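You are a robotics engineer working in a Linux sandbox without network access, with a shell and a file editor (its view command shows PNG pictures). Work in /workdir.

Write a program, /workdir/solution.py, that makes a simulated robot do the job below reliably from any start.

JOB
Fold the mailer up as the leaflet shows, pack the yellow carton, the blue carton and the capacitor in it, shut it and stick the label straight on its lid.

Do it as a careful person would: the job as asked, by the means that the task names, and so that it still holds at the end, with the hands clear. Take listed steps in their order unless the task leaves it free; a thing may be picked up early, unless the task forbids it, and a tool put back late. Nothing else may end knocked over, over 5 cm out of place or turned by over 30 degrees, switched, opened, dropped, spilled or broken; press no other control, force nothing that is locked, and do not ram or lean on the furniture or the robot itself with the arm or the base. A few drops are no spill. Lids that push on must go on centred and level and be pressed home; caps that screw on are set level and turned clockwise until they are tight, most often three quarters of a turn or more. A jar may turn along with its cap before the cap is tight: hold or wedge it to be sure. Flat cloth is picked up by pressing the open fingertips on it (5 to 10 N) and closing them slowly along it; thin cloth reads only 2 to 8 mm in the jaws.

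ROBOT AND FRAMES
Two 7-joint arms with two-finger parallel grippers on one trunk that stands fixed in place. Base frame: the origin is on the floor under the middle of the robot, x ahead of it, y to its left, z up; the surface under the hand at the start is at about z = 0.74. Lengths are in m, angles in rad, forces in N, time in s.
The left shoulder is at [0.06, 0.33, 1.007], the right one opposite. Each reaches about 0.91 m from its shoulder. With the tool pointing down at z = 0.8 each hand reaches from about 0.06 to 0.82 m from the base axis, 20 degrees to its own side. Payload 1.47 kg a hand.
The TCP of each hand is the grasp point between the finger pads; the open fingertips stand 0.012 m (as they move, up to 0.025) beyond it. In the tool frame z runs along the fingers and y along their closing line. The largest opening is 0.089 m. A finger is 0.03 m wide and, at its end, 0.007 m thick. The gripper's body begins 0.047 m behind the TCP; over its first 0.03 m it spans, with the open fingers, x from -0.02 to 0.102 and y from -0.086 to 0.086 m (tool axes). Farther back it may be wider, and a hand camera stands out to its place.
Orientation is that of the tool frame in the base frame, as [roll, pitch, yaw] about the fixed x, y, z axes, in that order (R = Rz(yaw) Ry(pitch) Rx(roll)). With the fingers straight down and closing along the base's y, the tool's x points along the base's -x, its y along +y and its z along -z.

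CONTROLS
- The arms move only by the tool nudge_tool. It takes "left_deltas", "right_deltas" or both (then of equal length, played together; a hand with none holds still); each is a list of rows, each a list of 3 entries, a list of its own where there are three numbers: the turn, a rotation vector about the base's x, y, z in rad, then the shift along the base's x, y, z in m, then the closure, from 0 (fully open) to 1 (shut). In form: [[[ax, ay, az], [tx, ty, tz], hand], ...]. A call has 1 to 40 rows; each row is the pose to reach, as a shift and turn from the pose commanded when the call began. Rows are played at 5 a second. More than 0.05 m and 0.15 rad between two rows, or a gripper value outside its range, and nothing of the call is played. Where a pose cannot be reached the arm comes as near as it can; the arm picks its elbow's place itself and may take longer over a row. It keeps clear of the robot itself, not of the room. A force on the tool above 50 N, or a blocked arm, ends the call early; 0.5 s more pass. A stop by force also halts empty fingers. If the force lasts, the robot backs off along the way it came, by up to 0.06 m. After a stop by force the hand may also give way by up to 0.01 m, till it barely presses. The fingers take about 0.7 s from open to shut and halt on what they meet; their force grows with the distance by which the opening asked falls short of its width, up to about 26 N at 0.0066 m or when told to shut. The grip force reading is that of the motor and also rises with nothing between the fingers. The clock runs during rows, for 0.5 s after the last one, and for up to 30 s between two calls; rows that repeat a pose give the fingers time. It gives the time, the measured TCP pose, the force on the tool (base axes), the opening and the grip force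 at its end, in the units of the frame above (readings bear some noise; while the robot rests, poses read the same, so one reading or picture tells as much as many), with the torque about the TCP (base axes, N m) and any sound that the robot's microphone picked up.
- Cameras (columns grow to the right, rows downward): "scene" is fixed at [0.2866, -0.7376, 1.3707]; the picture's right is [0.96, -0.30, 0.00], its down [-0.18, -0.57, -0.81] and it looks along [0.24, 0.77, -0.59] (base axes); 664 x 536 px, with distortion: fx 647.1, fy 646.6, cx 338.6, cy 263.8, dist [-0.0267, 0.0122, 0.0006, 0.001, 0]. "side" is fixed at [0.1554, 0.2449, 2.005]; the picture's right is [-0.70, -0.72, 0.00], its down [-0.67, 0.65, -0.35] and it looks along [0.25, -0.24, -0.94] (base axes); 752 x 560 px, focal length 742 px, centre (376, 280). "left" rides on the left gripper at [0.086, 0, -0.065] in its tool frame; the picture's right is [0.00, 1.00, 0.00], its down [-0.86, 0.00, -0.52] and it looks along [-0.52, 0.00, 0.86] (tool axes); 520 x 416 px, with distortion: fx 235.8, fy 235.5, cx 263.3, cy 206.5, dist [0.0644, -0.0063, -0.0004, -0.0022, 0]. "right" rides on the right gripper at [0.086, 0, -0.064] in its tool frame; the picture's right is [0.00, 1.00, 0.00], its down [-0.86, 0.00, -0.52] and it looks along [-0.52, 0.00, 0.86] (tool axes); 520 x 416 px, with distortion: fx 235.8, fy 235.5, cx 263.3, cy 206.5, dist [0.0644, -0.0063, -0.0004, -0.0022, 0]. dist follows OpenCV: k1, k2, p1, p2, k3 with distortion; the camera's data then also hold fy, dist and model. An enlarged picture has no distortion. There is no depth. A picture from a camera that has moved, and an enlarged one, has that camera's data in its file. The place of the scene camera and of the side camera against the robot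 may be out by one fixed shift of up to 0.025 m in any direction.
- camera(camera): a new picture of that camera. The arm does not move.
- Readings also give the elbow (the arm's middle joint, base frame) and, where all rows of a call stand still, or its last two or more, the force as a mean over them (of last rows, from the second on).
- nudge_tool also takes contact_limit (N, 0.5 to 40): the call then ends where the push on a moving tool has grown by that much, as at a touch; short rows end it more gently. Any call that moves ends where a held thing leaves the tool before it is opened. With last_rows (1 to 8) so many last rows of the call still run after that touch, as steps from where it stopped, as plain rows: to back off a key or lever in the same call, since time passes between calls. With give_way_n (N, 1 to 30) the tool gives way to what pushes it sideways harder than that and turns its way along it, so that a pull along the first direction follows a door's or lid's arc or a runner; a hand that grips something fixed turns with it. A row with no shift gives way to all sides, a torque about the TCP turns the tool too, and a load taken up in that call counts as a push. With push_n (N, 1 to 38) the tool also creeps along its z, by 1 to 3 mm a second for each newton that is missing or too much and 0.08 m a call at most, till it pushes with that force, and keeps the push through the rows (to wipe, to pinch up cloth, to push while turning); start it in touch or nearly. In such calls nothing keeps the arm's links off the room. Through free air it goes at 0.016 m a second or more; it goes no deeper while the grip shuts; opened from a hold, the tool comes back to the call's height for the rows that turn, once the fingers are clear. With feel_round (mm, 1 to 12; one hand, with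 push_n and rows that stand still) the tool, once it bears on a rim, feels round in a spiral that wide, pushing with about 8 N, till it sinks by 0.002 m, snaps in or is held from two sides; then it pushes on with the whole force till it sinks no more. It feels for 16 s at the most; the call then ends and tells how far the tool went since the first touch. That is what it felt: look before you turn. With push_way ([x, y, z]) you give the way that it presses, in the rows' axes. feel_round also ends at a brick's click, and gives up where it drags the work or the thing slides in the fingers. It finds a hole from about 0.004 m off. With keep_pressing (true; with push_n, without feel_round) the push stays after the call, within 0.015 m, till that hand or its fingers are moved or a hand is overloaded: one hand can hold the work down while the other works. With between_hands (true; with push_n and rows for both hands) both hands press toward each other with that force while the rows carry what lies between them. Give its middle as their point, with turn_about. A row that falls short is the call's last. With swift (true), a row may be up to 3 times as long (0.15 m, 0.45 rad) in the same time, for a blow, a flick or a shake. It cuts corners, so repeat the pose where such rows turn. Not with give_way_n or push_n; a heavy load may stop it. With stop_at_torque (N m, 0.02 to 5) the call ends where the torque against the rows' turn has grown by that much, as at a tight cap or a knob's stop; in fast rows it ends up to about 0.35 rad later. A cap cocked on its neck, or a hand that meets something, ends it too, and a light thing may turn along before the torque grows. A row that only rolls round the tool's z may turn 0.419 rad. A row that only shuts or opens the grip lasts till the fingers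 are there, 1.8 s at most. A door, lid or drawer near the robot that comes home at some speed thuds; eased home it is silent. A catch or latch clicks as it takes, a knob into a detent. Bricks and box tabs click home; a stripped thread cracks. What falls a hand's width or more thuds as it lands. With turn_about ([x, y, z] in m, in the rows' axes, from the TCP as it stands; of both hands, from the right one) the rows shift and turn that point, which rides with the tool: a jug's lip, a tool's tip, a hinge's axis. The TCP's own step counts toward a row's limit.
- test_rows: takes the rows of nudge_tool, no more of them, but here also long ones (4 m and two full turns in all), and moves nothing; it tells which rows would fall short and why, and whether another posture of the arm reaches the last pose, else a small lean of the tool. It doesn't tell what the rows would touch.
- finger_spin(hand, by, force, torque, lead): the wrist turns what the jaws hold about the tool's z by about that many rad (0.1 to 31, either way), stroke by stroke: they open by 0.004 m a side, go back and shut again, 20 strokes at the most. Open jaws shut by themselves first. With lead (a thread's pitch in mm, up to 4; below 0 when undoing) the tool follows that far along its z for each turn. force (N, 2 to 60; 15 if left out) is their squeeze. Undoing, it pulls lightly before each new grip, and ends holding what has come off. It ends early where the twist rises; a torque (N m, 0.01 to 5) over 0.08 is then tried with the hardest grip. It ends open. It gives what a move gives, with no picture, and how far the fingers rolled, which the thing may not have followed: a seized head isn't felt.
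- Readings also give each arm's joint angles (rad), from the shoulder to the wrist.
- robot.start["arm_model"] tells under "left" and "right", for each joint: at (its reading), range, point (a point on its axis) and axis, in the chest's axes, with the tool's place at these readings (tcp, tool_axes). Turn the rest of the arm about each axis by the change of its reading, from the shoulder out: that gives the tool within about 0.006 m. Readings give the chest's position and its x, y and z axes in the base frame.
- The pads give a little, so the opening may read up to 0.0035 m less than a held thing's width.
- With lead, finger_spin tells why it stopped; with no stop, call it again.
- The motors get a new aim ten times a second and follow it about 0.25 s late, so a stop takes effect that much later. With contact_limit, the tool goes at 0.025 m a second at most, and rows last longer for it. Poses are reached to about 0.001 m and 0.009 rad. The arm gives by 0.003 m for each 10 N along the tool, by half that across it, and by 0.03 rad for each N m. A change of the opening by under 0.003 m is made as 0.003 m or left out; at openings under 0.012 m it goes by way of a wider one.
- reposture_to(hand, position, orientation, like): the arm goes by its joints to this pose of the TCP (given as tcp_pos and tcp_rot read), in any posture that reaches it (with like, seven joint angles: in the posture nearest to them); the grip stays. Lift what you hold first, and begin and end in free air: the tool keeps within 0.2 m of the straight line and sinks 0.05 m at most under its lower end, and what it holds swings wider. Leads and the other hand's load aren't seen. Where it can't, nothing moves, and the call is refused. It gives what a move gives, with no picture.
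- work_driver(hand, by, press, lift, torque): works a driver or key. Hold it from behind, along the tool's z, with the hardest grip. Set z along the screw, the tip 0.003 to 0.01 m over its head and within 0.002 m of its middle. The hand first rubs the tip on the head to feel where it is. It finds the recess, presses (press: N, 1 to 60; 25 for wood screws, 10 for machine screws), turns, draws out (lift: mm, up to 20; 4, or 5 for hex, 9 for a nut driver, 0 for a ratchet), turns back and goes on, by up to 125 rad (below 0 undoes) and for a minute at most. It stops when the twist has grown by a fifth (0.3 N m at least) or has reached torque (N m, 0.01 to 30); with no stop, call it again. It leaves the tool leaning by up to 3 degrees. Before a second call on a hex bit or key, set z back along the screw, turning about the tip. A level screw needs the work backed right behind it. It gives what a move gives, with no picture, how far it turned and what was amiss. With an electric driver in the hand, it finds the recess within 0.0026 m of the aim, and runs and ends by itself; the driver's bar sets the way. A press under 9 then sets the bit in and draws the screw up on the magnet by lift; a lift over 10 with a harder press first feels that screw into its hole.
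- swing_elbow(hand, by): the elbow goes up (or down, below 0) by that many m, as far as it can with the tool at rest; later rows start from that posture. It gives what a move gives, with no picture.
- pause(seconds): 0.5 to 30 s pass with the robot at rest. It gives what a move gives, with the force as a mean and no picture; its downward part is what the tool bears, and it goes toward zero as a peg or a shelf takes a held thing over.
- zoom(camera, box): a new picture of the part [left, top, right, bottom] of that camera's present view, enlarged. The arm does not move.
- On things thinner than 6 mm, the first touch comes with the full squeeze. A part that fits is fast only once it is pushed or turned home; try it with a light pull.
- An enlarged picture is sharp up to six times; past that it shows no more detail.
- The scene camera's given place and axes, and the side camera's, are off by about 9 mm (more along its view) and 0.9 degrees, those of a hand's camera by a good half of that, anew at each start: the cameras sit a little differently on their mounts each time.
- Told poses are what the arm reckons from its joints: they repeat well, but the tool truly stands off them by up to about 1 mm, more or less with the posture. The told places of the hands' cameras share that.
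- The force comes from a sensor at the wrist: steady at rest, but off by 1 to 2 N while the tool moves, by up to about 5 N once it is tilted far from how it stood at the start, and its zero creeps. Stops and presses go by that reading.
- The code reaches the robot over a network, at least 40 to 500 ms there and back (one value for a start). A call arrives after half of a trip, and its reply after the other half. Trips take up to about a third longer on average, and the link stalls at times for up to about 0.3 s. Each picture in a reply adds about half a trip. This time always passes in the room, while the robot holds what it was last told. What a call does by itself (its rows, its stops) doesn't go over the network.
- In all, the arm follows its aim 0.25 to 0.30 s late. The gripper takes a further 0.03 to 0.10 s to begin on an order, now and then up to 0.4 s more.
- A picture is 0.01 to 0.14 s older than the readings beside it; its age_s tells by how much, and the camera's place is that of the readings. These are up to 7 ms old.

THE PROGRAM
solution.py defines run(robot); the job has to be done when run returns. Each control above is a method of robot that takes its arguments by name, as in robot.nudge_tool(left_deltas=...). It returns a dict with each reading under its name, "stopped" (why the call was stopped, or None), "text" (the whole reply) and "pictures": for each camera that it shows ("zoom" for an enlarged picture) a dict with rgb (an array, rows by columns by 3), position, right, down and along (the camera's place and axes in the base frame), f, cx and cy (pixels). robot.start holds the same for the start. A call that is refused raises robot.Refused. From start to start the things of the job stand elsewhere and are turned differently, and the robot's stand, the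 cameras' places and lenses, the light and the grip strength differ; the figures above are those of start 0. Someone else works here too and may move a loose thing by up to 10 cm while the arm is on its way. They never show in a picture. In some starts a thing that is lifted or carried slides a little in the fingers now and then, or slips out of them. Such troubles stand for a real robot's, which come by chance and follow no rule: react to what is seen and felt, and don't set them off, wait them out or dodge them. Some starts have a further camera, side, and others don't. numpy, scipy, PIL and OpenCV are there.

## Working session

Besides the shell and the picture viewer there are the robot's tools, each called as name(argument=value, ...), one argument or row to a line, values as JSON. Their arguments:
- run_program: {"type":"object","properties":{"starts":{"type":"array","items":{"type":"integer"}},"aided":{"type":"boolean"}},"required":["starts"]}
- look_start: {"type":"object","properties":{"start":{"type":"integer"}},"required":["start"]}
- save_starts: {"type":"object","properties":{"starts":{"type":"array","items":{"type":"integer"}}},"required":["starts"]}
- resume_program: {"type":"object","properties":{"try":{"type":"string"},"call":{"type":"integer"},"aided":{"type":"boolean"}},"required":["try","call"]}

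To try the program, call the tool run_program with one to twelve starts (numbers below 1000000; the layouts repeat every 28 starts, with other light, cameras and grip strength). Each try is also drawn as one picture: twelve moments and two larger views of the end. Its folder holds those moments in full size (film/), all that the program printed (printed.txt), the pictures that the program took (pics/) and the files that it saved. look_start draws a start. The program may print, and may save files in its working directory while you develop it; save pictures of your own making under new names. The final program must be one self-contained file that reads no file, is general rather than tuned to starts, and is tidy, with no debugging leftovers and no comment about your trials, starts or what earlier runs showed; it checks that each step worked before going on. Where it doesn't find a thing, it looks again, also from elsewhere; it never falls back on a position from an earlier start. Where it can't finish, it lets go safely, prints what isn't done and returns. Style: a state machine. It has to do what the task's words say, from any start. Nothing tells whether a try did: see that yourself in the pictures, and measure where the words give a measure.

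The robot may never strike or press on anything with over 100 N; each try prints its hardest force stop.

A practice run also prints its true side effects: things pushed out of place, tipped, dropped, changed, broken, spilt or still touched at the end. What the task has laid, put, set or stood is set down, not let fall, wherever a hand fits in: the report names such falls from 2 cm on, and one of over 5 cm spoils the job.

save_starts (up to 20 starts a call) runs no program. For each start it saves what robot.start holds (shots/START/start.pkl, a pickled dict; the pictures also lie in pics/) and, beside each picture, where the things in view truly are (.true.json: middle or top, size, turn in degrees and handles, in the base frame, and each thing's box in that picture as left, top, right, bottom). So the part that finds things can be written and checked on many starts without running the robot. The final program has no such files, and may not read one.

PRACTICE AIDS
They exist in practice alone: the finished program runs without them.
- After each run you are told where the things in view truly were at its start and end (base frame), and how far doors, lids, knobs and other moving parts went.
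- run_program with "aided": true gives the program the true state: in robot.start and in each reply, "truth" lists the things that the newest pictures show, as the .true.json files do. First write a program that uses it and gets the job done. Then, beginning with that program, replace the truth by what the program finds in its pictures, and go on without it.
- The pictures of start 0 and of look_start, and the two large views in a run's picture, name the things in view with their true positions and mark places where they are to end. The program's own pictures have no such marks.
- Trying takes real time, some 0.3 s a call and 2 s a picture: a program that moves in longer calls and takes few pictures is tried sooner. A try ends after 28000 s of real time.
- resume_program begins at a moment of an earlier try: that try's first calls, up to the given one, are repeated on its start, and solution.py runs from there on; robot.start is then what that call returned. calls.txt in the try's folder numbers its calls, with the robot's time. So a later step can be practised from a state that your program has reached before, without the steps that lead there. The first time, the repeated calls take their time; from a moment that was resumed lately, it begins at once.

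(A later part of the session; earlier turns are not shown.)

run_program(
  starts=[112,116,121,124,125,130,133,135,136,137,138,139],
  aided=true,
)

```text
start 112: the program ran to its end; ended at 1483 s after 643 calls; force stops 0; side effects: none; picture: runs/086_start112/film.png
truly, at the start (base frame, m): mailer middle [0.451, -0.114, 0.741], turned -101.0 degrees; yellow carton middle [0.436, 0.207, 0.749], turned 130.0 degrees; mailer inside top [0.455, -0.114, 0.743], turned -101.0 degrees; blue carton middle [0.682, 0.219, 0.748], turned -104.0 degrees; capacitor middle [0.576, 0.058, 0.749], turned -76.0 degrees; label middle [0.56, -0.348, 0.816], turned -121.0 degrees; mailer right outer wall middle [0.429, -0.227, 0.741], turned to -0.0 degrees (shut 90.0, open 0.0); mailer right front ear middle [0.353, -0.201, 0.741], turned to -0.0 degrees (shut 90.0, open 0.0); mailer right wall top middle [0.423, -0.259, 0.741], turned to -0.0 degrees (shut 90.0, open 0.0); mailer front wall middle [0.372, -0.098, 0.741], turned to 0.0 degrees (shut 90.0, open 0.0); mailer right back ear middle [0.509, -0.232, 0.741], turned to 0.0 degrees (shut 90.0, open 0.0); mailer back wall middle [0.531, -0.129, 0.741], turned to -0.0 degrees (shut 90.0, open 0.0); mailer right inner wall middle [0.416, -0.291, 0.741], turned to -0.0 degrees (shut 90.0, open 0.0); mailer left inner wall middle [0.485, 0.063, 0.741], turned to -0.0 degrees (shut 90.0, open 0.0); mailer right lid wing middle [0.59, -0.238, 0.741], turned to 0.0 degrees (shut 90.0, open 0.0); mailer left outer wall middle [0.473, 0.0, 0.741], turned to -0.0 degrees (shut 90.0, open 0.0)
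truly, at the end (base frame, m): mailer middle [0.48, 0.015, 0.741], turned -94.0 degrees; yellow carton middle [0.479, 0.061, 0.752], turned 175.0 degrees; mailer inside top [0.484, 0.015, 0.743], turned -94.0 degrees; blue carton middle [0.474, -0.031, 0.751], turned 176.0 degrees; capacitor middle [0.574, 0.13, 0.749], turned -99.0 degrees; label middle [0.56, -0.348, 0.816], turned -121.0 degrees; mailer right lid wing middle [0.525, -0.084, 0.851], turned to 0.2 degrees (shut 90.0, open 0.0); mailer left lid wing middle [0.534, 0.107, 0.851], turned to 12.8 degrees (shut 90.0, open 0.0); mailer tuck flap middle [0.532, 0.011, 0.926], turned to -0.0 degrees (shut 90.0, open 0.0); label feeder middle [0.602, -0.374, 0.777], turned -121.0 degrees; mailer left wall top middle [0.486, 0.098, 0.801], turned to 86.6 degrees (shut 90.0, open 0.0); mailer right wall top middle [0.474, -0.067, 0.8], turned to 93.0 degrees (shut 90.0, open 0.0); mailer left front ear middle [0.456, 0.1, 0.77], turned to 89.4 degrees (shut 90.0, open 0.0); mailer left outer wall middle [0.486, 0.101, 0.771], turned to 89.5 degrees (shut 90.0, open 0.0); mailer right back ear middle [0.503, -0.069, 0.77], turned to 89.4 degrees (shut 90.0, open 0.0); mailer lid middle [0.532, 0.011, 0.85], turned to 0.5 degrees (shut 90.0, open 0.0)
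truly, parts that move: mailer right outer wall turns from 90 (shut) to 0 (open) degrees: -0 at the start, -0.1 to 90.4 on the way, 89.5 at the end; mailer right front ear turns from 90 (shut) to 0 (open) degrees: -0 at the start, -7.4 to 144.9 on the way, 89.4 at the end; mailer right wall top turns from 90 (shut) to 0 (open) degrees: -0 at the start, -0.9 to 98.6 on the way, 93 at the end; mailer front wall turns from 90 (shut) to 0 (open) degrees: 0 at the start, 0 to 140.1 on the way, 89.1 at the end; mailer right back ear turns from 90 (shut) to 0 (open) degrees: 0 at the start, -19 to 146.5 on the way, 89.4 at the end; mailer back wall turns from 90 (shut) to 0 (open) degrees: -0 at the start, -0 to 144.8 on the way, 89.3 at the end; mailer right inner wall turns from 90 (shut) to 0 (open) degrees: -0 at the start, -1.4 to 107.9 on the way, 86.3 at the end; mailer left inner wall turns from 90 (shut) to 0 (open) degrees: -0 at the start, -0 to 109.2 on the way, 92.6 at the end
right side: the side has not stayed up
capacitor: the capacitor is not between the fingers
capacitor: the capacitor is not where it is expected
capacitor: the capacitor is not where it is expected
capacitor: the capacitor is not where it is expected
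capacitor: the capacitor is not where it is expected

start 116: the program ran to its end; ended at 1038 s after 429 calls; force stops 0; side effects: none; picture: runs/086_start116/film.png
truly, at the start (base frame, m): mailer middle [0.482, -0.072, 0.741], turned -84.0 degrees; yellow carton middle [0.628, 0.151, 0.749], turned -52.0 degrees; mailer inside top [0.486, -0.072, 0.743], turned -84.0 degrees; blue carton middle [0.532, 0.151, 0.748], turned -159.0 degrees; capacitor middle [0.59, 0.232, 0.749], turned 19.0 degrees; label middle [0.542, -0.372, 0.816], turned -115.0 degrees; mailer left inner wall middle [0.463, 0.107, 0.741], turned to -0.0 degrees (shut 90.0, open 0.0); mailer right front ear middle [0.413, -0.185, 0.741], turned to -0.0 degrees (shut 90.0, open 0.0); mailer left wall top middle [0.467, 0.075, 0.741], turned to -0.0 degrees (shut 90.0, open 0.0); mailer right outer wall middle [0.493, -0.187, 0.741], turned to -0.0 degrees (shut 90.0, open 0.0); mailer front wall middle [0.401, -0.081, 0.741], turned to 0.0 degrees (shut 90.0, open 0.0); mailer right wall top middle [0.497, -0.22, 0.741], turned to -0.0 degrees (shut 90.0, open 0.0); mailer left outer wall middle [0.47, 0.043, 0.741], turned to -0.0 degrees (shut 90.0, open 0.0); mailer right inner wall middle [0.5, -0.252, 0.741], turned to -0.0 degrees (shut 90.0, open 0.0); mailer left front ear middle [0.392, 0.024, 0.741], turned to -0.0 degrees (shut 90.0, open 0.0); mailer right back ear middle [0.571, -0.169, 0.741], turned to 0.0 degrees (shut 90.0, open 0.0)
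truly, at the end (base frame, m): mailer middle [0.484, 0.015, 0.741], turned -91.0 degrees; yellow carton middle [0.483, 0.063, 0.752], turned 175.0 degrees; mailer inside top [0.488, 0.015, 0.743], turned -91.0 degrees; blue carton middle [0.481, -0.033, 0.751], turned -180.0 degrees; capacitor middle [0.482, 0.016, 0.752], turned -1.0 degrees; label middle [0.482, -0.005, 0.8], turned -90.0 degrees; mailer right wall top middle [0.482, -0.068, 0.8], turned to 91.4 degrees (shut 90.0, open 0.0); mailer left wall top middle [0.485, 0.097, 0.8], turned to 92.5 degrees (shut 90.0, open 0.0); mailer right front ear middle [0.453, -0.067, 0.77], turned to 89.4 degrees (shut 90.0, open 0.0); mailer right outer wall middle [0.482, -0.071, 0.771], turned to 89.5 degrees (shut 90.0, open 0.0); mailer left front ear middle [0.456, 0.098, 0.77], turned to 89.4 degrees (shut 90.0, open 0.0); mailer right lid wing middle [0.484, -0.058, 0.777], turned to 94.7 degrees (shut 90.0, open 0.0); mailer right inner wall middle [0.482, -0.064, 0.772], turned to 87.9 degrees (shut 90.0, open 0.0); mailer left outer wall middle [0.485, 0.101, 0.771], turned to 89.5 degrees (shut 90.0, open 0.0); mailer left lid wing middle [0.486, 0.088, 0.777], turned to 94.2 degrees (shut 90.0, open 0.0); mailer left inner wall middle [0.485, 0.094, 0.772], turned to 86.8 degrees (shut 90.0, open 0.0)
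truly, parts that move: mailer left inner wall turns from 90 (shut) to 0 (open) degrees: -0 at the start, -0 to 108.6 on the way, 86.8 at the end; mailer right front ear turns from 90 (shut) to 0 (open) degrees: -0 at the start, -6.7 to 149.6 on the way, 89.4 at the end; mailer left wall top turns from 90 (shut) to 0 (open) degrees: -0 at the start, -0.2 to 98.5 on the way, 92.5 at the end; mailer right outer wall turns from 90 (shut) to 0 (open) degrees: -0 at the start, -0 to 90.4 on the way, 89.5 at the end; mailer front wall turns from 90 (shut) to 0 (open) degrees: 0 at the start, 0 to 139.7 on the way, 89.3 at the end; mailer right wall top turns from 90 (shut) to 0 (open) degrees: -0 at the start, -0.9 to 98.9 on the way, 91.4 at the end; mailer left outer wall turns from 90 (shut) to 0 (open) degrees: -0 at the start, -0 to 90.4 on the way, 89.5 at the end; mailer right inner wall turns from 90 (shut) to 0 (open) degrees: -0 at the start, -0 to 109.2 on the way, 87.9 at the end
The mailer is folded, packed, shut and labelled.

start 121: the program ran to its end; ended at 19 s after 15 calls; force stops 0; side effects: none; picture: runs/086_start121/film.png
truly, at the start (base frame, m): mailer middle [0.7, -0.052, 0.741], turned 112.0 degrees; yellow carton middle [0.7, 0.235, 0.749], turned -172.0 degrees; mailer inside top [0.696, -0.053, 0.743], turned 112.0 degrees; blue carton middle [0.57, 0.194, 0.748], turned -151.0 degrees; capacitor middle [0.757, 0.304, 0.749], turned -167.0 degrees; label middle [0.605, -0.385, 0.816], turned -58.0 degrees; mailer tuck flap middle [0.48, -0.139, 0.741], turned to -0.0 degrees (shut 90.0, open 0.0); mailer lid middle [0.551, -0.111, 0.741], turned to -0.0 degrees (shut 90.0, open 0.0); mailer right lid wing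 middle [0.515, -0.022, 0.741], turned to 0.0 degrees (shut 90.0, open 0.0); mailer left lid wing middle [0.586, -0.2, 0.741], turned to 0.0 degrees (shut 90.0, open 0.0); mailer back wall middle [0.624, -0.082, 0.741], turned to -0.0 degrees (shut 90.0, open 0.0); mailer right back ear middle [0.587, 0.016, 0.741], turned to 0.0 degrees (shut 90.0, open 0.0); mailer left back ear middle [0.665, -0.179, 0.741], turned to 0.0 degrees (shut 90.0, open 0.0); mailer right inner wall middle [0.633, 0.116, 0.741], turned to -0.0 degrees (shut 90.0, open 0.0); label feeder middle [0.647, -0.359, 0.777], turned -58.0 degrees; mailer right outer wall middle [0.657, 0.055, 0.741], turned to -0.0 degrees (shut 90.0, open 0.0)
truly, at the end (base frame, m): mailer middle [0.7, -0.052, 0.741], turned 112.0 degrees; yellow carton middle [0.7, 0.235, 0.749], turned -172.0 degrees; mailer inside top [0.696, -0.053, 0.743], turned 112.0 degrees; blue carton middle [0.57, 0.194, 0.748], turned -151.0 degrees; capacitor middle [0.757, 0.304, 0.749], turned -167.0 degrees; label middle [0.605, -0.385, 0.816], turned -58.0 degrees; label feeder middle [0.647, -0.359, 0.777], turned -58.0 degrees; mailer left lid wing middle [0.586, -0.2, 0.741], turned to 0.0 degrees (shut 90.0, open 0.0); mailer left back ear middle [0.665, -0.179, 0.741], turned to 0.0 degrees (shut 90.0, open 0.0); mailer tuck flap middle [0.48, -0.139, 0.741], turned to -0.0 degrees (shut 90.0, open 0.0); mailer lid middle [0.551, -0.111, 0.741], turned to -0.0 degrees (shut 90.0, open 0.0); mailer left inner wall middle [0.766, -0.22, 0.741], turned to -0.0 degrees (shut 90.0, open 0.0); mailer left wall top middle [0.755, -0.19, 0.741], turned to -0.0 degrees (shut 90.0, open 0.0); mailer left outer wall middle [0.742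, -0.159, 0.741], turned to -0.0 degrees (shut 90.0, open 0.0); mailer back wall middle [0.624, -0.082, 0.741], turned to -0.0 degrees (shut 90.0, open 0.0); mailer right lid wing middle [0.515, -0.022, 0.741], turned to 0.0 degrees (shut 90.0, open 0.0)
truly, parts that move: mailer tuck flap turns from 90 (shut) to 0 (open) degrees: -0 at the start, -0 to -0 on the way, -0 at the end; mailer lid turns from 90 (shut) to 0 (open) degrees: -0 at the start, -0 to -0 on the way, -0 at the end; mailer right lid wing turns from 90 (shut) to 0 (open) degrees: 0 at the start, 0 to 0 on the way, 0 at the end; mailer left lid wing turns from 90 (shut) to 0 (open) degrees: 0 at the start, 0 to 0 on the way, 0 at the end; mailer back wall turns from 90 (shut) to 0 (open) degrees: -0 at the start, -0 to -0 on the way, -0 at the end; mailer right back ear turns from 90 (shut) to 0 (open) degrees: 0 at the start, 0 to 0 on the way, 0 at the end; mailer left back ear turns from 90 (shut) to 0 (open) degrees: 0 at the start, 0 to 0 on the way, 0 at the end; mailer right inner wall turns from 90 (shut) to 0 (open) degrees: -0 at the start, -0 to -0 on the way, -0 at the end
           ~~~~~~~~~~~~~~~^^^^^^^^^^^^^^^^^^^^^^^^^^
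  File "solution.py", line 753, in find_table_edge
    return GRID[np.nonzero(strength)[0].min(), 0, 0]
                ~~~~~~~~~~~~~~~~~~~~~~~~~~~^^
    return umr_minimum(a, axis, None, out, keepdims, initial, where)
ValueError: zero-size array to reduction operation minimum which has no identity

start 124: the program ran to its end; ended at 1145 s after 494 calls; force stops 0; side effects: none; picture: runs/086_start124/film.png
truly, at the start (base frame, m): mailer middle [0.529, 0.02, 0.741], turned -135.0 degrees; yellow carton middle [0.654, 0.363, 0.749], turned 77.0 degrees; mailer inside top [0.532, 0.017, 0.743], turned -135.0 degrees; blue carton middle [0.495, 0.373, 0.748], turned 137.0 degrees; capacitor middle [0.399, 0.206, 0.749], turned 136.0 degrees; label middle [0.384, -0.256, 0.816], turned -81.0 degrees; mailer right outer wall middle [0.448, -0.062, 0.741], turned to -0.0 degrees (shut 90.0, open 0.0); mailer right wall top middle [0.424, -0.085, 0.741], turned to -0.0 degrees (shut 90.0, open 0.0); mailer right back ear middle [0.511, -0.111, 0.741], turned to 0.0 degrees (shut 90.0, open 0.0); mailer right inner wall middle [0.402, -0.108, 0.741], turned to -0.0 degrees (shut 90.0, open 0.0); mailer right front ear middle [0.399, 0.001, 0.741], turned to -0.0 degrees (shut 90.0, open 0.0); mailer back wall middle [0.587, -0.037, 0.741], turned to -0.0 degrees (shut 90.0, open 0.0); mailer front wall middle [0.472, 0.077, 0.741], turned to 0.0 degrees (shut 90.0, open 0.0); label feeder middle [0.432, -0.249, 0.777], turned -81.0 degrees; mailer right lid wing middle [0.575, -0.162, 0.741], turned to 0.0 degrees (shut 90.0, open 0.0); mailer lid middle [0.643, -0.093, 0.741], turned to -0.0 degrees (shut 90.0, open 0.0)
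truly, at the end (base frame, m): mailer middle [0.518, 0.149, 0.741], turned -73.0 degrees; yellow carton middle [0.505, 0.192, 0.752], turned 16.0 degrees; mailer inside top [0.521, 0.15, 0.743], turned -73.0 degrees; blue carton middle [0.527, 0.101, 0.751], turned 107.0 degrees; capacitor middle [0.519, 0.148, 0.752], turned 15.0 degrees; label middle [0.523, 0.129, 0.8], turned -73.0 degrees; mailer left wall top middle [0.493, 0.228, 0.8], turned to 91.8 degrees (shut 90.0, open 0.0); mailer right wall top middle [0.542, 0.07, 0.8], turned to 92.8 degrees (shut 90.0, open 0.0); mailer right front ear middle [0.514, 0.061, 0.77], turned to 89.4 degrees (shut 90.0, open 0.0); mailer left front ear middle [0.465, 0.219, 0.77], turned to 89.4 degrees (shut 90.0, open 0.0); label feeder middle [0.432, -0.249, 0.777], turned -81.0 degrees; mailer left outer wall middle [0.492, 0.231, 0.771], turned to 89.5 degrees (shut 90.0, open 0.0); mailer right outer wall middle [0.543, 0.066, 0.771], turned to 89.5 degrees (shut 90.0, open 0.0); mailer left lid wing middle [0.497, 0.218, 0.777], turned to 95.6 degrees (shut 90.0, open 0.0); mailer left inner wall middle [0.494, 0.224, 0.772], turned to 87.5 degrees (shut 90.0, open 0.0); mailer right lid wing middle [0.54, 0.079, 0.777], turned to 94.2 degrees (shut 90.0, open 0.0)
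truly, parts that move: mailer right outer wall turns from 90 (shut) to 0 (open) degrees: -0 at the start, -0 to 90.4 on the way, 89.5 at the end; mailer right wall top turns from 90 (shut) to 0 (open) degrees: -0 at the start, -0.9 to 99.4 on the way, 92.8 at the end; mailer right back ear turns from 90 (shut) to 0 (open) degrees: 0 at the start, -22.1 to 147.1 on the way, 89.5 at the end; mailer right inner wall turns from 90 (shut) to 0 (open) degrees: -0 at the start, -0 to 109.2 on the way, 86.5 at the end; mailer right front ear turns from 90 (shut) to 0 (open) degrees: -0 at the start, -6.7 to 147.3 on the way, 89.4 at the end; mailer back wall turns from 90 (shut) to 0 (open) degrees: -0 at the start, -0 to 145.9 on the way, 91.2 at the end; mailer front wall turns from 90 (shut) to 0 (open) degrees: 0 at the start, 0 to 139.7 on the way, 89.3 at the end; mailer right lid wing turns from 90 (shut) to 0 (open) degrees: 0 at the start, 0 to 161.5 on the way, 94.2 at the end
shut: the lid does not stay shut
shut: the lid does not stay shut
The mailer is folded, packed, shut and labelled.

start 125: the program ran to its end; ended at 1080 s after 445 calls; force stops 0; side effects: none; picture: runs/086_start125/film.png
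truly, at the start (base frame, m): mailer middle [0.497, 0.145, 0.741], turned -76.0 degrees; yellow carton middle [0.607, 0.401, 0.749], turned 176.0 degrees; mailer inside top [0.501, 0.146, 0.743], turned -76.0 degrees; blue carton middle [0.417, 0.441, 0.748], turned -98.0 degrees; capacitor middle [0.38, 0.275, 0.749], turned -134.0 degrees; label middle [0.577, -0.13, 0.816], turned -114.0 degrees; mailer right front ear middle [0.446, 0.024, 0.741], turned to -0.0 degrees (shut 90.0, open 0.0); mailer right outer wall middle [0.526, 0.034, 0.741], turned to -0.0 degrees (shut 90.0, open 0.0); mailer right wall top middle [0.534, 0.002, 0.741], turned to -0.0 degrees (shut 90.0, open 0.0); mailer left inner wall middle [0.453, 0.32, 0.741], turned to -0.0 degrees (shut 90.0, open 0.0); mailer right inner wall middle [0.542, -0.029, 0.741], turned to -0.0 degrees (shut 90.0, open 0.0); mailer front wall middle [0.419, 0.126, 0.741], turned to 0.0 degrees (shut 90.0, open 0.0); mailer left wall top middle [0.46, 0.289, 0.741], turned to -0.0 degrees (shut 90.0, open 0.0); mailer right back ear middle [0.6, 0.063, 0.741], turned to 0.0 degrees (shut 90.0, open 0.0); mailer left outer wall middle [0.469, 0.257, 0.741], turned to -0.0 degrees (shut 90.0, open 0.0); mailer left back ear middle [0.548, 0.267, 0.741], turned to 0.0 degrees (shut 90.0, open 0.0)
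truly, at the end (base frame, m): mailer middle [0.496, 0.073, 0.741], turned -85.0 degrees; yellow carton middle [0.489, 0.12, 0.752], turned 4.0 degrees; mailer inside top [0.5, 0.073, 0.743], turned -85.0 degrees; blue carton middle [0.496, 0.026, 0.751], turned -175.0 degrees; capacitor middle [0.493, 0.075, 0.752], turned -175.0 degrees; label middle [0.498, 0.053, 0.8], turned -86.0 degrees; mailer left wall top middle [0.489, 0.155, 0.8], turned to 92.1 degrees (shut 90.0, open 0.0); mailer right wall top middle [0.503, -0.009, 0.801], turned to 89.1 degrees (shut 90.0, open 0.0); mailer left front ear middle [0.46, 0.153, 0.77], turned to 89.4 degrees (shut 90.0, open 0.0); mailer left outer wall middle [0.489, 0.159, 0.771], turned to 89.5 degrees (shut 90.0, open 0.0); mailer right front ear middle [0.474, -0.012, 0.77], turned to 89.4 degrees (shut 90.0, open 0.0); mailer left lid wing middle [0.491, 0.146, 0.777], turned to 94.3 degrees (shut 90.0, open 0.0); mailer left inner wall middle [0.489, 0.152, 0.772], turned to 87.2 degrees (shut 90.0, open 0.0); mailer right outer wall middle [0.503, -0.013, 0.771], turned to 89.5 degrees (shut 90.0, open 0.0); mailer right lid wing middle [0.503, 0.001, 0.777], turned to 95.0 degrees (shut 90.0, open 0.0); mailer right inner wall middle [0.503, -0.006, 0.772], turned to 90.2 degrees (shut 90.0, open 0.0)
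truly, parts that move: mailer right front ear turns from 90 (shut) to 0 (open) degrees: -0 at the start, -7.3 to 152.1 on the way, 89.4 at the end; mailer right outer wall turns from 90 (shut) to 0 (open) degrees: -0 at the start, -0 to 90.4 on the way, 89.5 at the end; mailer right wall top turns from 90 (shut) to 0 (open) degrees: -0 at the start, -1 to 98.6 on the way, 89.1 at the end; mailer left inner wall turns from 90 (shut) to 0 (open) degrees: -0 at the start, -0 to 109.7 on the way, 87.2 at the end; mailer right inner wall turns from 90 (shut) to 0 (open) degrees: -0 at the start, -0 to 108.3 on the way, 90.2 at the end; mailer front wall turns from 90 (shut) to 0 (open) degrees: 0 at the start, -0.1 to 140 on the way, 89.3 at the end; mailer left wall top turns from 90 (shut) to 0 (open) degrees: -0 at the start, -0.1 to 98.4 on the way, 92.1 at the end; mailer right back ear turns from 90 (shut) to 0 (open) degrees: 0 at the start, -23.8 to 149 on the way, 89.5 at the end
capacitor: stopped in row 8 (left hand): the held thing left the tool; the commanded pose is now the measured 
The mailer is folded, packed, shut and labelled.

start 130: the program ran to its end; ended at 1144 s after 501 calls; force stops 0; side effects: none; picture: runs/086_start130/film.png
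truly, at the start (base frame, m): mailer middle [0.54, 0.087, 0.741], turned -169.0 degrees; yellow carton middle [0.697, 0.317, 0.749], turned 19.0 degrees; mailer inside top [0.541, 0.083, 0.743], turned -169.0 degrees; blue carton middle [0.531, 0.278, 0.748], turned -70.0 degrees; capacitor middle [0.504, 0.37, 0.749], turned -169.0 degrees; label middle [0.434, -0.291, 0.816], turned -80.0 degrees; mailer right lid wing middle [0.477, -0.089, 0.741], turned to 0.0 degrees (shut 90.0, open 0.0); mailer lid middle [0.571, -0.07, 0.741], turned to -0.0 degrees (shut 90.0, open 0.0); mailer right back ear middle [0.453, -0.011, 0.741], turned to 0.0 degrees (shut 90.0, open 0.0); mailer front wall middle [0.525, 0.166, 0.741], turned to 0.0 degrees (shut 90.0, open 0.0); mailer tuck flap middle [0.586, -0.144, 0.741], turned to -0.0 degrees (shut 90.0, open 0.0); mailer back wall middle [0.556, 0.008, 0.741], turned to -0.0 degrees (shut 90.0, open 0.0); mailer right front ear middle [0.422, 0.145, 0.741], turned to -0.0 degrees (shut 90.0, open 0.0); label feeder middle [0.482, -0.282, 0.777], turned -80.0 degrees; mailer left front ear middle [0.628, 0.185, 0.741], turned to -0.0 degrees (shut 90.0, open 0.0); mailer right outer wall middle [0.427, 0.065, 0.741], turned to -0.0 degrees (shut 90.0, open 0.0)
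truly, at the end (base frame, m): mailer middle [0.515, 0.163, 0.741], turned -72.0 degrees; yellow carton middle [0.501, 0.207, 0.752], turned 16.0 degrees; mailer inside top [0.519, 0.165, 0.743], turned -72.0 degrees; blue carton middle [0.524, 0.115, 0.751], turned -163.0 degrees; capacitor middle [0.514, 0.161, 0.752], turned 16.0 degrees; label middle [0.517, 0.145, 0.8], turned -72.0 degrees; mailer left wall top middle [0.49, 0.242, 0.801], turned to 89.5 degrees (shut 90.0, open 0.0); mailer right wall top middle [0.54, 0.085, 0.8], turned to 92.7 degrees (shut 90.0, open 0.0); mailer left front ear middle [0.462, 0.233, 0.77], turned to 89.4 degrees (shut 90.0, open 0.0); mailer left outer wall middle [0.489, 0.245, 0.771], turned to 89.5 degrees (shut 90.0, open 0.0); mailer left lid wing middle [0.495, 0.233, 0.777], turned to 94.8 degrees (shut 90.0, open 0.0); mailer right front ear middle [0.512, 0.076, 0.77], turned to 89.4 degrees (shut 90.0, open 0.0); mailer left inner wall middle [0.492, 0.239, 0.772], turned to 89.8 degrees (shut 90.0, open 0.0); mailer right outer wall middle [0.541, 0.081, 0.771], turned to 89.5 degrees (shut 90.0, open 0.0); mailer right lid wing middle [0.539, 0.094, 0.777], turned to 94.7 degrees (shut 90.0, open 0.0); mailer right inner wall middle [0.539, 0.088, 0.772], turned to 86.6 degrees (shut 90.0, open 0.0)
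truly, parts that move: mailer right lid wing turns from 90 (shut) to 0 (open) degrees: 0 at the start, 0 to 161.3 on the way, 94.7 at the end; mailer lid turns from 90 (shut) to 0 (open) degrees: -0 at the start, -4.8 to 91.5 on the way, 91.5 at the end; mailer right back ear turns from 90 (shut) to 0 (open) degrees: 0 at the start, -24.6 to 149.6 on the way, 89.5 at the end; mailer front wall turns from 90 (shut) to 0 (open) degrees: 0 at the start, 0 to 139.2 on the way, 89.3 at the end; mailer tuck flap turns from 90 (shut) to 0 (open) degrees: -0 at the start, -2.3 to 128.5 on the way, 88.1 at the end; mailer back wall turns from 90 (shut) to 0 (open) degrees: -0 at the start, -0 to 146.8 on the way, 91.2 at the end; mailer right front ear turns from 90 (shut) to 0 (open) degrees: -0 at the start, -6.4 to 147 on the way, 89.4 at the end; mailer left front ear turns from 90 (shut) to 0 (open) degrees: -0 at the start, -6.4 to 150.2 on the way, 89.4 at the end
shut: the lid does not stay shut
shut: the lid does not stay shut
The mailer is folded, packed, shut and labelled.

start 133: the program ran to its end; ended at 1071 s after 440 calls; force stops 0; side effects: none; picture: runs/086_start133/film.png
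truly, at the start (base frame, m): mailer middle [0.327, -0.028, 0.741], turned -97.0 degrees; yellow carton middle [0.532, 0.162, 0.749], turned 111.0 degrees; mailer inside top [0.331, -0.028, 0.743], turned -97.0 degrees; blue carton middle [0.348, 0.287, 0.748], turned 112.0 degrees; capacitor middle [0.461, 0.201, 0.749], turned 40.0 degrees; label middle [0.395, -0.363, 0.816], turned -118.0 degrees; mailer right lid wing middle [0.476, -0.141, 0.741], turned to 0.0 degrees (shut 90.0, open 0.0); mailer right back ear middle [0.395, -0.141, 0.741], turned to 0.0 degrees (shut 90.0, open 0.0); mailer tuck flap middle [0.562, -0.054, 0.741], turned to -0.0 degrees (shut 90.0, open 0.0); mailer lid middle [0.487, -0.046, 0.741], turned to -0.0 degrees (shut 90.0, open 0.0); label feeder middle [0.438, -0.386, 0.777], turned -118.0 degrees; mailer leaflet middle [0.745, -0.077, 0.873], turned -85.0 degrees; mailer left inner wall middle [0.348, 0.151, 0.741], turned to -0.0 degrees (shut 90.0, open 0.0); mailer back wall middle [0.408, -0.037, 0.741], turned to -0.0 degrees (shut 90.0, open 0.0); mailer left wall top middle [0.344, 0.12, 0.741], turned to -0.0 degrees (shut 90.0, open 0.0); mailer left back ear middle [0.418, 0.068, 0.741], turned to 0.0 degrees (shut 90.0, open 0.0)
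truly, at the end (base frame, m): mailer middle [0.494, 0.082, 0.741], turned -78.0 degrees; yellow carton middle [0.484, 0.126, 0.752], turned 10.0 degrees; mailer inside top [0.498, 0.083, 0.743], turned -78.0 degrees; blue carton middle [0.501, 0.037, 0.751], turned 102.0 degrees; capacitor middle [0.492, 0.083, 0.752], turned 12.0 degrees; label middle [0.497, 0.061, 0.8], turned -78.0 degrees; mailer left wall top middle [0.477, 0.163, 0.8], turned to 92.7 degrees (shut 90.0, open 0.0); mailer right wall top middle [0.511, 0.001, 0.8], turned to 92.0 degrees (shut 90.0, open 0.0); mailer right front ear middle [0.482, -0.005, 0.77], turned to 89.4 degrees (shut 90.0, open 0.0); mailer left front ear middle [0.448, 0.157, 0.77], turned to 89.4 degrees (shut 90.0, open 0.0); mailer left outer wall middle [0.476, 0.166, 0.771], turned to 89.5 degrees (shut 90.0, open 0.0); mailer right outer wall middle [0.512, -0.002, 0.771], turned to 89.5 degrees (shut 90.0, open 0.0); mailer left lid wing middle [0.48, 0.153, 0.777], turned to 96.4 degrees (shut 90.0, open 0.0); mailer right lid wing middle [0.51, 0.011, 0.777], turned to 93.8 degrees (shut 90.0, open 0.0); mailer left inner wall middle [0.478, 0.159, 0.772], turned to 86.6 degrees (shut 90.0, open 0.0); mailer right inner wall middle [0.51, 0.005, 0.772], turned to 87.3 degrees (shut 90.0, open 0.0)
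truly, parts that move: mailer right lid wing turns from 90 (shut) to 0 (open) degrees: 0 at the start, 0 to 160.3 on the way, 93.8 at the end; mailer right back ear turns from 90 (shut) to 0 (open) degrees: 0 at the start, -25.5 to 145.3 on the way, 89.5 at the end; mailer tuck flap turns from 90 (shut) to 0 (open) degrees: -0 at the start, -0.9 to 129.7 on the way, 88.1 at the end; mailer lid turns from 90 (shut) to 0 (open) degrees: -0 at the start, -5.9 to 91.5 on the way, 91.5 at the end; mailer left inner wall turns from 90 (shut) to 0 (open) degrees: -0 at the start, -0 to 108.1 on the way, 86.6 at the end; mailer back wall turns from 90 (shut) to 0 (open) degrees: -0 at the start, -0 to 147.1 on the way, 91.2 at the end; mailer left wall top turns from 90 (shut) to 0 (open) degrees: -0 at the start, -0.1 to 99 on the way, 92.7 at the end; mailer left back ear turns from 90 (shut) to 0 (open) degrees: 0 at the start, -25.5 to 150.1 on the way, 89.5 at the end
The mailer is folded, packed, shut and labelled.

start 135: the program ran to its end; ended at 1048 s after 445 calls; force stops 0; side effects: none; picture: runs/086_start135/film.png
truly, at the start (base frame, m): mailer middle [0.588, -0.106, 0.741], turned -113.0 degrees; yellow carton middle [0.598, 0.277, 0.749], turned 79.0 degrees; mailer inside top [0.591, -0.107, 0.743], turned -113.0 degrees; blue carton middle [0.589, 0.186, 0.748], turned 126.0 degrees; capacitor middle [0.662, 0.171, 0.749], turned 15.0 degrees; label middle [0.569, -0.416, 0.816], turned -63.0 degrees; mailer right front ear middle [0.473, -0.171, 0.741], turned to -0.0 degrees (shut 90.0, open 0.0); mailer right inner wall middle [0.517, -0.272, 0.741], turned to -0.0 degrees (shut 90.0, open 0.0); mailer right wall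 top middle [0.53, -0.242, 0.741], turned to -0.0 degrees (shut 90.0, open 0.0); mailer right outer wall middle [0.543, -0.212, 0.741], turned to -0.0 degrees (shut 90.0, open 0.0); mailer left front ear middle [0.555, 0.022, 0.741], turned to -0.0 degrees (shut 90.0, open 0.0); mailer front wall middle [0.513, -0.074, 0.741], turned to 0.0 degrees (shut 90.0, open 0.0); mailer left inner wall middle [0.658, 0.06, 0.741], turned to -0.0 degrees (shut 90.0, open 0.0); mailer left wall top middle [0.645, 0.031, 0.741], turned to -0.0 degrees (shut 90.0, open 0.0); mailer right back ear middle [0.62, -0.233, 0.741], turned to 0.0 degrees (shut 90.0, open 0.0); label feeder middle [0.613, -0.394, 0.777], turned -63.0 degrees
truly, at the end (base frame, m): mailer middle [0.533, 0.02, 0.741], turned -88.0 degrees; yellow carton middle [0.529, 0.069, 0.752], turned -179.0 degrees; mailer inside top [0.537, 0.02, 0.743], turned -88.0 degrees; blue carton middle [0.528, -0.027, 0.751], turned 1.0 degrees; capacitor middle [0.53, 0.023, 0.752], turned 2.0 degrees; label middle [0.533, 0.001, 0.8], turned -89.0 degrees; mailer right wall top middle [0.536, -0.063, 0.8], turned to 92.9 degrees (shut 90.0, open 0.0); mailer left wall top middle [0.531, 0.103, 0.801], turned to 88.2 degrees (shut 90.0, open 0.0); mailer right front ear middle [0.506, -0.063, 0.77], turned to 89.4 degrees (shut 90.0, open 0.0); mailer left front ear middle [0.501, 0.102, 0.77], turned to 89.4 degrees (shut 90.0, open 0.0); mailer right outer wall middle [0.536, -0.066, 0.771], turned to 89.5 degrees (shut 90.0, open 0.0); mailer left outer wall middle [0.53, 0.106, 0.771], turned to 89.5 degrees (shut 90.0, open 0.0); mailer right lid wing middle [0.536, -0.052, 0.777], turned to 95.6 degrees (shut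 90.0, open 0.0); mailer right inner wall middle [0.535, -0.059, 0.771], turned to 86.4 degrees (shut 90.0, open 0.0); mailer left lid wing middle [0.532, 0.093, 0.777], turned to 95.3 degrees (shut 90.0, open 0.0); mailer left inner wall middle [0.531, 0.099, 0.772], turned to 91.1 degrees (shut 90.0, open 0.0)
truly, parts that move: mailer right front ear turns from 90 (shut) to 0 (open) degrees: -0 at the start, -6.3 to 144.7 on the way, 89.4 at the end; mailer right inner wall turns from 90 (shut) to 0 (open) degrees: -0 at the start, -0 to 109 on the way, 86.4 at the end; mailer right wall top turns from 90 (shut) to 0 (open) degrees: -0 at the start, -0.9 to 99.3 on the way, 92.9 at the end; mailer right outer wall turns from 90 (shut) to 0 (open) degrees: -0 at the start, -0 to 90.4 on the way, 89.5 at the end; mailer left front ear turns from 90 (shut) to 0 (open) degrees: -0 at the start, -6.3 to 147.7 on the way, 89.4 at the end; mailer front wall turns from 90 (shut) to 0 (open) degrees: 0 at the start, 0 to 139.2 on the way, 89.3 at the end; mailer left inner wall turns from 90 (shut) to 0 (open) degrees: -0 at the start, -0 to 109.5 on the way, 91.1 at the end; mailer left wall top turns from 90 (shut) to 0 (open) degrees: -0 at the start, -0.2 to 97 on the way, 88.2 at the end
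The mailer is folded, packed, shut and labelled.

start 136: the program ran to its end; ended at 1094 s after 475 calls; force stops 0; side effects: none; picture: runs/086_start136/film.png
truly, at the start (base frame, m): mailer middle [0.459, -0.003, 0.741], turned -90.0 degrees; yellow carton middle [0.593, 0.233, 0.749], turned 115.0 degrees; mailer inside top [0.463, -0.003, 0.743], turned -90.0 degrees; blue carton middle [0.627, 0.369, 0.748], turned -101.0 degrees; capacitor middle [0.706, 0.151, 0.749], turned 141.0 degrees; label middle [0.548, -0.341, 0.816], turned -77.0 degrees; mailer right outer wall middle [0.459, -0.119, 0.741], turned to -0.0 degrees (shut 90.0, open 0.0); mailer right wall top middle [0.459, -0.152, 0.741], turned to -0.0 degrees (shut 90.0, open 0.0); mailer right front ear middle [0.38, -0.109, 0.741], turned to -0.0 degrees (shut 90.0, open 0.0); mailer right inner wall middle [0.46, -0.184, 0.741], turned to -0.0 degrees (shut 90.0, open 0.0); mailer right back ear middle [0.539, -0.108, 0.741], turned to 0.0 degrees (shut 90.0, open 0.0); mailer front wall middle [0.378, -0.004, 0.741], turned to -0.0 degrees (shut 90.0, open 0.0); mailer back wall middle [0.54, -0.003, 0.741], turned to -0.0 degrees (shut 90.0, open 0.0); mailer right lid wing middle [0.62, -0.098, 0.741], turned to 0.0 degrees (shut 90.0, open 0.0); mailer left inner wall middle [0.457, 0.177, 0.741], turned to -0.0 degrees (shut 90.0, open 0.0); mailer lid middle [0.619, -0.002, 0.741], turned to -0.0 degrees (shut 90.0, open 0.0)
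truly, at the end (base frame, m): mailer middle [0.529, 0.087, 0.741], turned -84.0 degrees; yellow carton middle [0.521, 0.132, 0.752], turned -173.0 degrees; mailer inside top [0.533, 0.087, 0.743], turned -84.0 degrees; blue carton middle [0.53, 0.042, 0.751], turned -174.0 degrees; capacitor middle [0.526, 0.089, 0.752], turned -174.0 degrees; label middle [0.529, 0.066, 0.8], turned -84.0 degrees; mailer right wall top middle [0.537, 0.004, 0.8], turned to 92.5 degrees (shut 90.0, open 0.0); mailer left wall top middle [0.52, 0.169, 0.801], turned to 87.2 degrees (shut 90.0, open 0.0); mailer right front ear middle [0.508, 0.001, 0.77], turned to 89.4 degrees (shut 90.0, open 0.0); mailer right outer wall middle [0.538, 0.001, 0.771], turned to 89.5 degrees (shut 90.0, open 0.0); mailer left front ear middle [0.491, 0.166, 0.77], turned to 89.4 degrees (shut 90.0, open 0.0); mailer right lid wing middle [0.537, 0.015, 0.777], turned to 94.9 degrees (shut 90.0, open 0.0); mailer right inner wall middle [0.537, 0.008, 0.772], turned to 86.8 degrees (shut 90.0, open 0.0); mailer left outer wall middle [0.52, 0.172, 0.771], turned to 89.5 degrees (shut 90.0, open 0.0); mailer left lid wing middle [0.522, 0.159, 0.777], turned to 94.7 degrees (shut 90.0, open 0.0); mailer left inner wall middle [0.52, 0.165, 0.772], turned to 92.0 degrees (shut 90.0, open 0.0)
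truly, parts that move: mailer right outer wall turns from 90 (shut) to 0 (open) degrees: -0 at the start, -0 to 90.4 on the way, 89.5 at the end; mailer right wall top turns from 90 (shut) to 0 (open) degrees: -0 at the start, -0.9 to 99.2 on the way, 92.5 at the end; mailer right front ear turns from 90 (shut) to 0 (open) degrees: -0 at the start, -6.7 to 148.9 on the way, 89.4 at the end; mailer right inner wall turns from 90 (shut) to 0 (open) degrees: -0 at the start, -0 to 108.5 on the way, 86.8 at the end; mailer right back ear turns from 90 (shut) to 0 (open) degrees: 0 at the start, -20.1 to 148.4 on the way, 89.5 at the end; mailer front wall turns from 90 (shut) to 0 (open) degrees: -0 at the start, -0 to 139.6 on the way, 89.3 at the end; mailer back wall turns from 90 (shut) to 0 (open) degrees: -0 at the start, -0 to 145.2 on the way, 91.2 at the end; mailer right lid wing turns from 90 (shut) to 0 (open) degrees: 0 at the start, 0 to 162.2 on the way, 94.9 at the end
capacitor: the capacitor is not between the fingers
The mailer is folded, packed, shut and labelled.

start 137: the program ran to its end; ended at 999 s after 436 calls; force stops 0; side effects: none; picture: runs/086_start137/film.png
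truly, at the start (base frame, m): mailer middle [0.575, -0.057, 0.741], turned -101.0 degrees; yellow carton middle [0.683, 0.193, 0.749], turned 100.0 degrees; mailer inside top [0.579, -0.057, 0.743], turned -101.0 degrees; blue carton middle [0.614, 0.221, 0.748], turned 53.0 degrees; capacitor middle [0.5, 0.212, 0.749], turned -177.0 degrees; label middle [0.582, -0.395, 0.816], turned -102.0 degrees; mailer left front ear middle [0.516, 0.061, 0.741], turned to -0.0 degrees (shut 90.0, open 0.0); mailer right front ear middle [0.477, -0.145, 0.741], turned to -0.0 degrees (shut 90.0, open 0.0); mailer left inner wall middle [0.609, 0.12, 0.741], turned to -0.0 degrees (shut 90.0, open 0.0); mailer left wall top middle [0.603, 0.089, 0.741], turned to -0.0 degrees (shut 90.0, open 0.0); mailer left outer wall middle [0.596, 0.057, 0.741], turned to -0.0 degrees (shut 90.0, open 0.0); mailer right inner wall middle [0.541, -0.234, 0.741], turned to -0.0 degrees (shut 90.0, open 0.0); mailer right wall top middle [0.547, -0.202, 0.741], turned to -0.0 degrees (shut 90.0, open 0.0); mailer front wall middle [0.496, -0.042, 0.741], turned to 0.0 degrees (shut 90.0, open 0.0); mailer right outer wall middle [0.553, -0.17, 0.741], turned to -0.0 degrees (shut 90.0, open 0.0); mailer left back ear middle [0.673, 0.032, 0.741], turned to 0.0 degrees (shut 90.0, open 0.0)
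truly, at the end (base frame, m): mailer middle [0.529, 0.004, 0.741], turned -93.0 degrees; yellow carton middle [0.529, 0.052, 0.752], turned -3.0 degrees; mailer inside top [0.533, 0.004, 0.743], turned -93.0 degrees; blue carton middle [0.524, -0.043, 0.751], turned -3.0 degrees; capacitor middle [0.528, 0.007, 0.752], turned -3.0 degrees; label middle [0.528, -0.016, 0.8], turned -93.0 degrees; mailer right wall top middle [0.525, -0.078, 0.801], turned to 86.5 degrees (shut 90.0, open 0.0); mailer left wall top middle [0.532, 0.087, 0.801], turned to 90.3 degrees (shut 90.0, open 0.0); mailer right front ear middle [0.496, -0.077, 0.77], turned to 89.4 degrees (shut 90.0, open 0.0); mailer right outer wall middle [0.525, -0.082, 0.771], turned to 89.5 degrees (shut 90.0, open 0.0); mailer left front ear middle [0.503, 0.088, 0.77], turned to 89.4 degrees (shut 90.0, open 0.0); mailer right lid wing middle [0.527, -0.068, 0.777], turned to 94.2 degrees (shut 90.0, open 0.0); mailer right inner wall middle [0.525, -0.074, 0.772], turned to 92.8 degrees (shut 90.0, open 0.0); mailer left outer wall middle [0.533, 0.09, 0.771], turned to 89.5 degrees (shut 90.0, open 0.0); mailer left lid wing middle [0.533, 0.077, 0.777], turned to 94.7 degrees (shut 90.0, open 0.0); mailer left inner wall middle [0.532, 0.083, 0.772], turned to 89.0 degrees (shut 90.0, open 0.0)
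truly, parts that move: mailer left front ear turns from 90 (shut) to 0 (open) degrees: -0 at the start, -6.7 to 149.9 on the way, 89.4 at the end; mailer right front ear turns from 90 (shut) to 0 (open) degrees: -0 at the start, -6.7 to 144.3 on the way, 89.4 at the end; mailer left inner wall turns from 90 (shut) to 0 (open) degrees: -0 at the start, -0 to 110.3 on the way, 89 at the end; mailer left wall top turns from 90 (shut) to 0 (open) degrees: -0 at the start, -0.1 to 96.7 on the way, 90.3 at the end; mailer left outer wall turns from 90 (shut) to 0 (open) degrees: -0 at the start, -0 to 90.4 on the way, 89.5 at the end; mailer right inner wall turns from 90 (shut) to 0 (open) degrees: -0 at the start, -0 to 109 on the way, 92.8 at the end; mailer right wall top turns from 90 (shut) to 0 (open) degrees: -0 at the start, -0.9 to 98.9 on the way, 86.5 at the end; mailer front wall turns from 90 (shut) to 0 (open) degrees: 0 at the start, 0 to 139.6 on the way, 89.3 at the end
The mailer is folded, packed, shut and labelled.

start 138: the program ran to its end; ended at 1051 s after 468 calls; force stops 0; side effects: none; picture: runs/086_start138/film.png
truly, at the start (base frame, m): mailer middle [0.552, 0.05, 0.741], turned -124.0 degrees; yellow carton middle [0.743, 0.384, 0.749], turned -168.0 degrees; mailer inside top [0.556, 0.048, 0.743], turned -124.0 degrees; blue carton middle [0.535, 0.352, 0.748], turned -169.0 degrees; capacitor middle [0.631, 0.389, 0.749], turned -161.0 degrees; label middle [0.525, -0.221, 0.816], turned -103.0 degrees; mailer right inner wall middle [0.452, -0.099, 0.741], turned to -0.0 degrees (shut 90.0, open 0.0); mailer right wall top middle [0.469, -0.073, 0.741], turned to -0.0 degrees (shut 90.0, open 0.0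); mailer right outer wall middle [0.488, -0.046, 0.741], turned to -0.0 degrees (shut 90.0, open 0.0); label feeder middle [0.572, -0.232, 0.777], turned -103.0 degrees; mailer right back ear middle [0.56, -0.081, 0.741], turned to 0.0 degrees (shut 90.0, open 0.0); mailer right front ear middle [0.428, 0.008, 0.741], turned to -0.0 degrees (shut 90.0, open 0.0); mailer right lid wing middle [0.632, -0.119, 0.741], turned to 0.0 degrees (shut 90.0, open 0.0); mailer back wall middle [0.62, 0.005, 0.741], turned to -0.0 degrees (shut 90.0, open 0.0); mailer front wall middle [0.485, 0.095, 0.741], turned to 0.0 degrees (shut 90.0, open 0.0); mailer lid middle [0.685, -0.039, 0.741], turned to -0.0 degrees (shut 90.0, open 0.0)
truly, at the end (base frame, m): mailer middle [0.498, 0.202, 0.741], turned -74.0 degrees; yellow carton middle [0.482, 0.246, 0.752], turned 18.0 degrees; mailer inside top [0.501, 0.203, 0.743], turned -74.0 degrees; blue carton middle [0.513, 0.16, 0.751], turned 17.0 degrees; capacitor middle [0.494, 0.203, 0.752], turned 16.0 degrees; label middle [0.502, 0.183, 0.8], turned -75.0 degrees; mailer right wall top middle [0.521, 0.123, 0.801], turned to 90.1 degrees (shut 90.0, open 0.0); mailer left wall top middle [0.475, 0.282, 0.8], turned to 92.2 degrees (shut 90.0, open 0.0); mailer right front ear middle [0.492, 0.115, 0.77], turned to 89.4 degrees (shut 90.0, open 0.0); mailer left front ear middle [0.446, 0.274, 0.77], turned to 89.4 degrees (shut 90.0, open 0.0); mailer right outer wall middle [0.522, 0.12, 0.771], turned to 89.5 degrees (shut 90.0, open 0.0); mailer right lid wing middle [0.519, 0.133, 0.777], turned to 94.8 degrees (shut 90.0, open 0.0); mailer right inner wall middle [0.52, 0.127, 0.772], turned to 89.2 degrees (shut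 90.0, open 0.0); mailer left outer wall middle [0.474, 0.285, 0.771], turned to 89.5 degrees (shut 90.0, open 0.0); mailer left lid wing middle [0.479, 0.272, 0.777], turned to 95.9 degrees (shut 90.0, open 0.0); mailer left inner wall middle [0.476, 0.278, 0.772], turned to 87.1 degrees (shut 90.0, open 0.0)
truly, parts that move: mailer right inner wall turns from 90 (shut) to 0 (open) degrees: -0 at the start, -0 to 109.3 on the way, 89.2 at the end; mailer right wall top turns from 90 (shut) to 0 (open) degrees: -0 at the start, -0.9 to 98.4 on the way, 90.1 at the end; mailer right outer wall turns from 90 (shut) to 0 (open) degrees: -0 at the start, -0 to 90.4 on the way, 89.5 at the end; mailer right back ear turns from 90 (shut) to 0 (open) degrees: 0 at the start, -21.3 to 147.1 on the way, 89.5 at the end; mailer right front ear turns from 90 (shut) to 0 (open) degrees: -0 at the start, -8.9 to 148.5 on the way, 89.4 at the end; mailer right lid wing turns from 90 (shut) to 0 (open) degrees: 0 at the start, 0 to 162.3 on the way, 94.8 at the end; mailer back wall turns from 90 (shut) to 0 (open) degrees: -0 at the start, -0 to 145.6 on the way, 91.2 at the end; mailer front wall turns from 90 (shut) to 0 (open) degrees: 0 at the start, 0 to 140.8 on the way, 89.3 at the end
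yellow: the yellow carton has to be taken anew
The mailer is folded, packed, shut and labelled.

start 139: the program ran to its end; ended at 1127 s after 488 calls; force stops 0; side effects: none; picture: runs/086_start139/film.png
truly, at the start (base frame, m): mailer middle [0.539, 0.081, 0.741], turned 104.0 degrees; yellow carton middle [0.75, 0.25, 0.749], turned -29.0 degrees; mailer inside top [0.535, 0.08, 0.743], turned 104.0 degrees; blue carton middle [0.763, 0.14, 0.748], turned 176.0 degrees; capacitor middle [0.469, 0.35, 0.749], turned -154.0 degrees; label middle [0.463, -0.336, 0.816], turned -89.0 degrees; mailer left back ear middle [0.488, -0.04, 0.741], turned to 0.0 degrees (shut 90.0, open 0.0); mailer left lid wing middle [0.407, -0.051, 0.741], turned to 0.0 degrees (shut 90.0, open 0.0); mailer left outer wall middle [0.568, -0.031, 0.741], turned to -0.0 degrees (shut 90.0, open 0.0); mailer left wall top middle [0.576, -0.062, 0.741], turned to -0.0 degrees (shut 90.0, open 0.0); mailer left inner wall middle [0.584, -0.093, 0.741], turned to -0.0 degrees (shut 90.0, open 0.0); mailer back wall middle [0.461, 0.061, 0.741], turned to -0.0 degrees (shut 90.0, open 0.0); mailer lid middle [0.384, 0.042, 0.741], turned to -0.0 degrees (shut 90.0, open 0.0); mailer right inner wall middle [0.495, 0.256, 0.741], turned to -0.0 degrees (shut 90.0, open 0.0); mailer right wall top middle [0.503, 0.225, 0.741], turned to -0.0 degrees (shut 90.0, open 0.0); mailer tuck flap middle [0.31, 0.023, 0.741], turned to -0.0 degrees (shut 90.0, open 0.0)
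truly, at the end (base frame, m): mailer middle [0.533, 0.103, 0.741], turned -82.0 degrees; yellow carton middle [0.524, 0.149, 0.752], turned 8.0 degrees; mailer inside top [0.537, 0.103, 0.743], turned -82.0 degrees; blue carton middle [0.536, 0.058, 0.751], turned 98.0 degrees; capacitor middle [0.532, 0.105, 0.752], turned -172.0 degrees; label middle [0.534, 0.083, 0.8], turned -83.0 degrees; mailer right wall top middle [0.544, 0.021, 0.8], turned to 92.9 degrees (shut 90.0, open 0.0); mailer left wall top middle [0.521, 0.185, 0.8], turned to 91.3 degrees (shut 90.0, open 0.0); mailer left front ear middle [0.492, 0.181, 0.77], turned to 89.4 degrees (shut 90.0, open 0.0); mailer right front ear middle [0.515, 0.017, 0.77], turned to 89.4 degrees (shut 90.0, open 0.0); mailer right outer wall middle [0.545, 0.018, 0.771], turned to 89.5 degrees (shut 90.0, open 0.0); mailer left outer wall middle [0.521, 0.188, 0.771], turned to 89.5 degrees (shut 90.0, open 0.0); mailer right lid wing middle [0.544, 0.031, 0.777], turned to 93.8 degrees (shut 90.0, open 0.0); mailer left lid wing middle [0.524, 0.175, 0.777], turned to 95.0 degrees (shut 90.0, open 0.0); mailer right inner wall middle [0.544, 0.025, 0.771], turned to 86.4 degrees (shut 90.0, open 0.0); mailer left inner wall middle [0.522, 0.181, 0.772], turned to 88.0 degrees (shut 90.0, open 0.0)
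truly, parts that move: mailer left back ear turns from 90 (shut) to 0 (open) degrees: 0 at the start, -21.8 to 149.5 on the way, 89.5 at the end; mailer left lid wing turns from 90 (shut) to 0 (open) degrees: 0 at the start, 0 to 162.4 on the way, 95 at the end; mailer left outer wall turns from 90 (shut) to 0 (open) degrees: -0 at the start, -0 to 90.4 on the way, 89.5 at the end; mailer left wall top turns from 90 (shut) to 0 (open) degrees: -0 at the start, -0.2 to 98.3 on the way, 91.3 at the end; mailer left inner wall turns from 90 (shut) to 0 (open) degrees: -0 at the start, -0 to 108.3 on the way, 88 at the end; mailer back wall turns from 90 (shut) to 0 (open) degrees: -0 at the start, -0 to 145.8 on the way, 91.2 at the end; mailer lid turns from 90 (shut) to 0 (open) degrees: -0 at the start, -6 to 91.5 on the way, 91.5 at the end; mailer right inner wall turns from 90 (shut) to 0 (open) degrees: -0 at the start, -0 to 108.2 on the way, 86.4 at the end
The mailer is folded, packed, shut and labelled.
```

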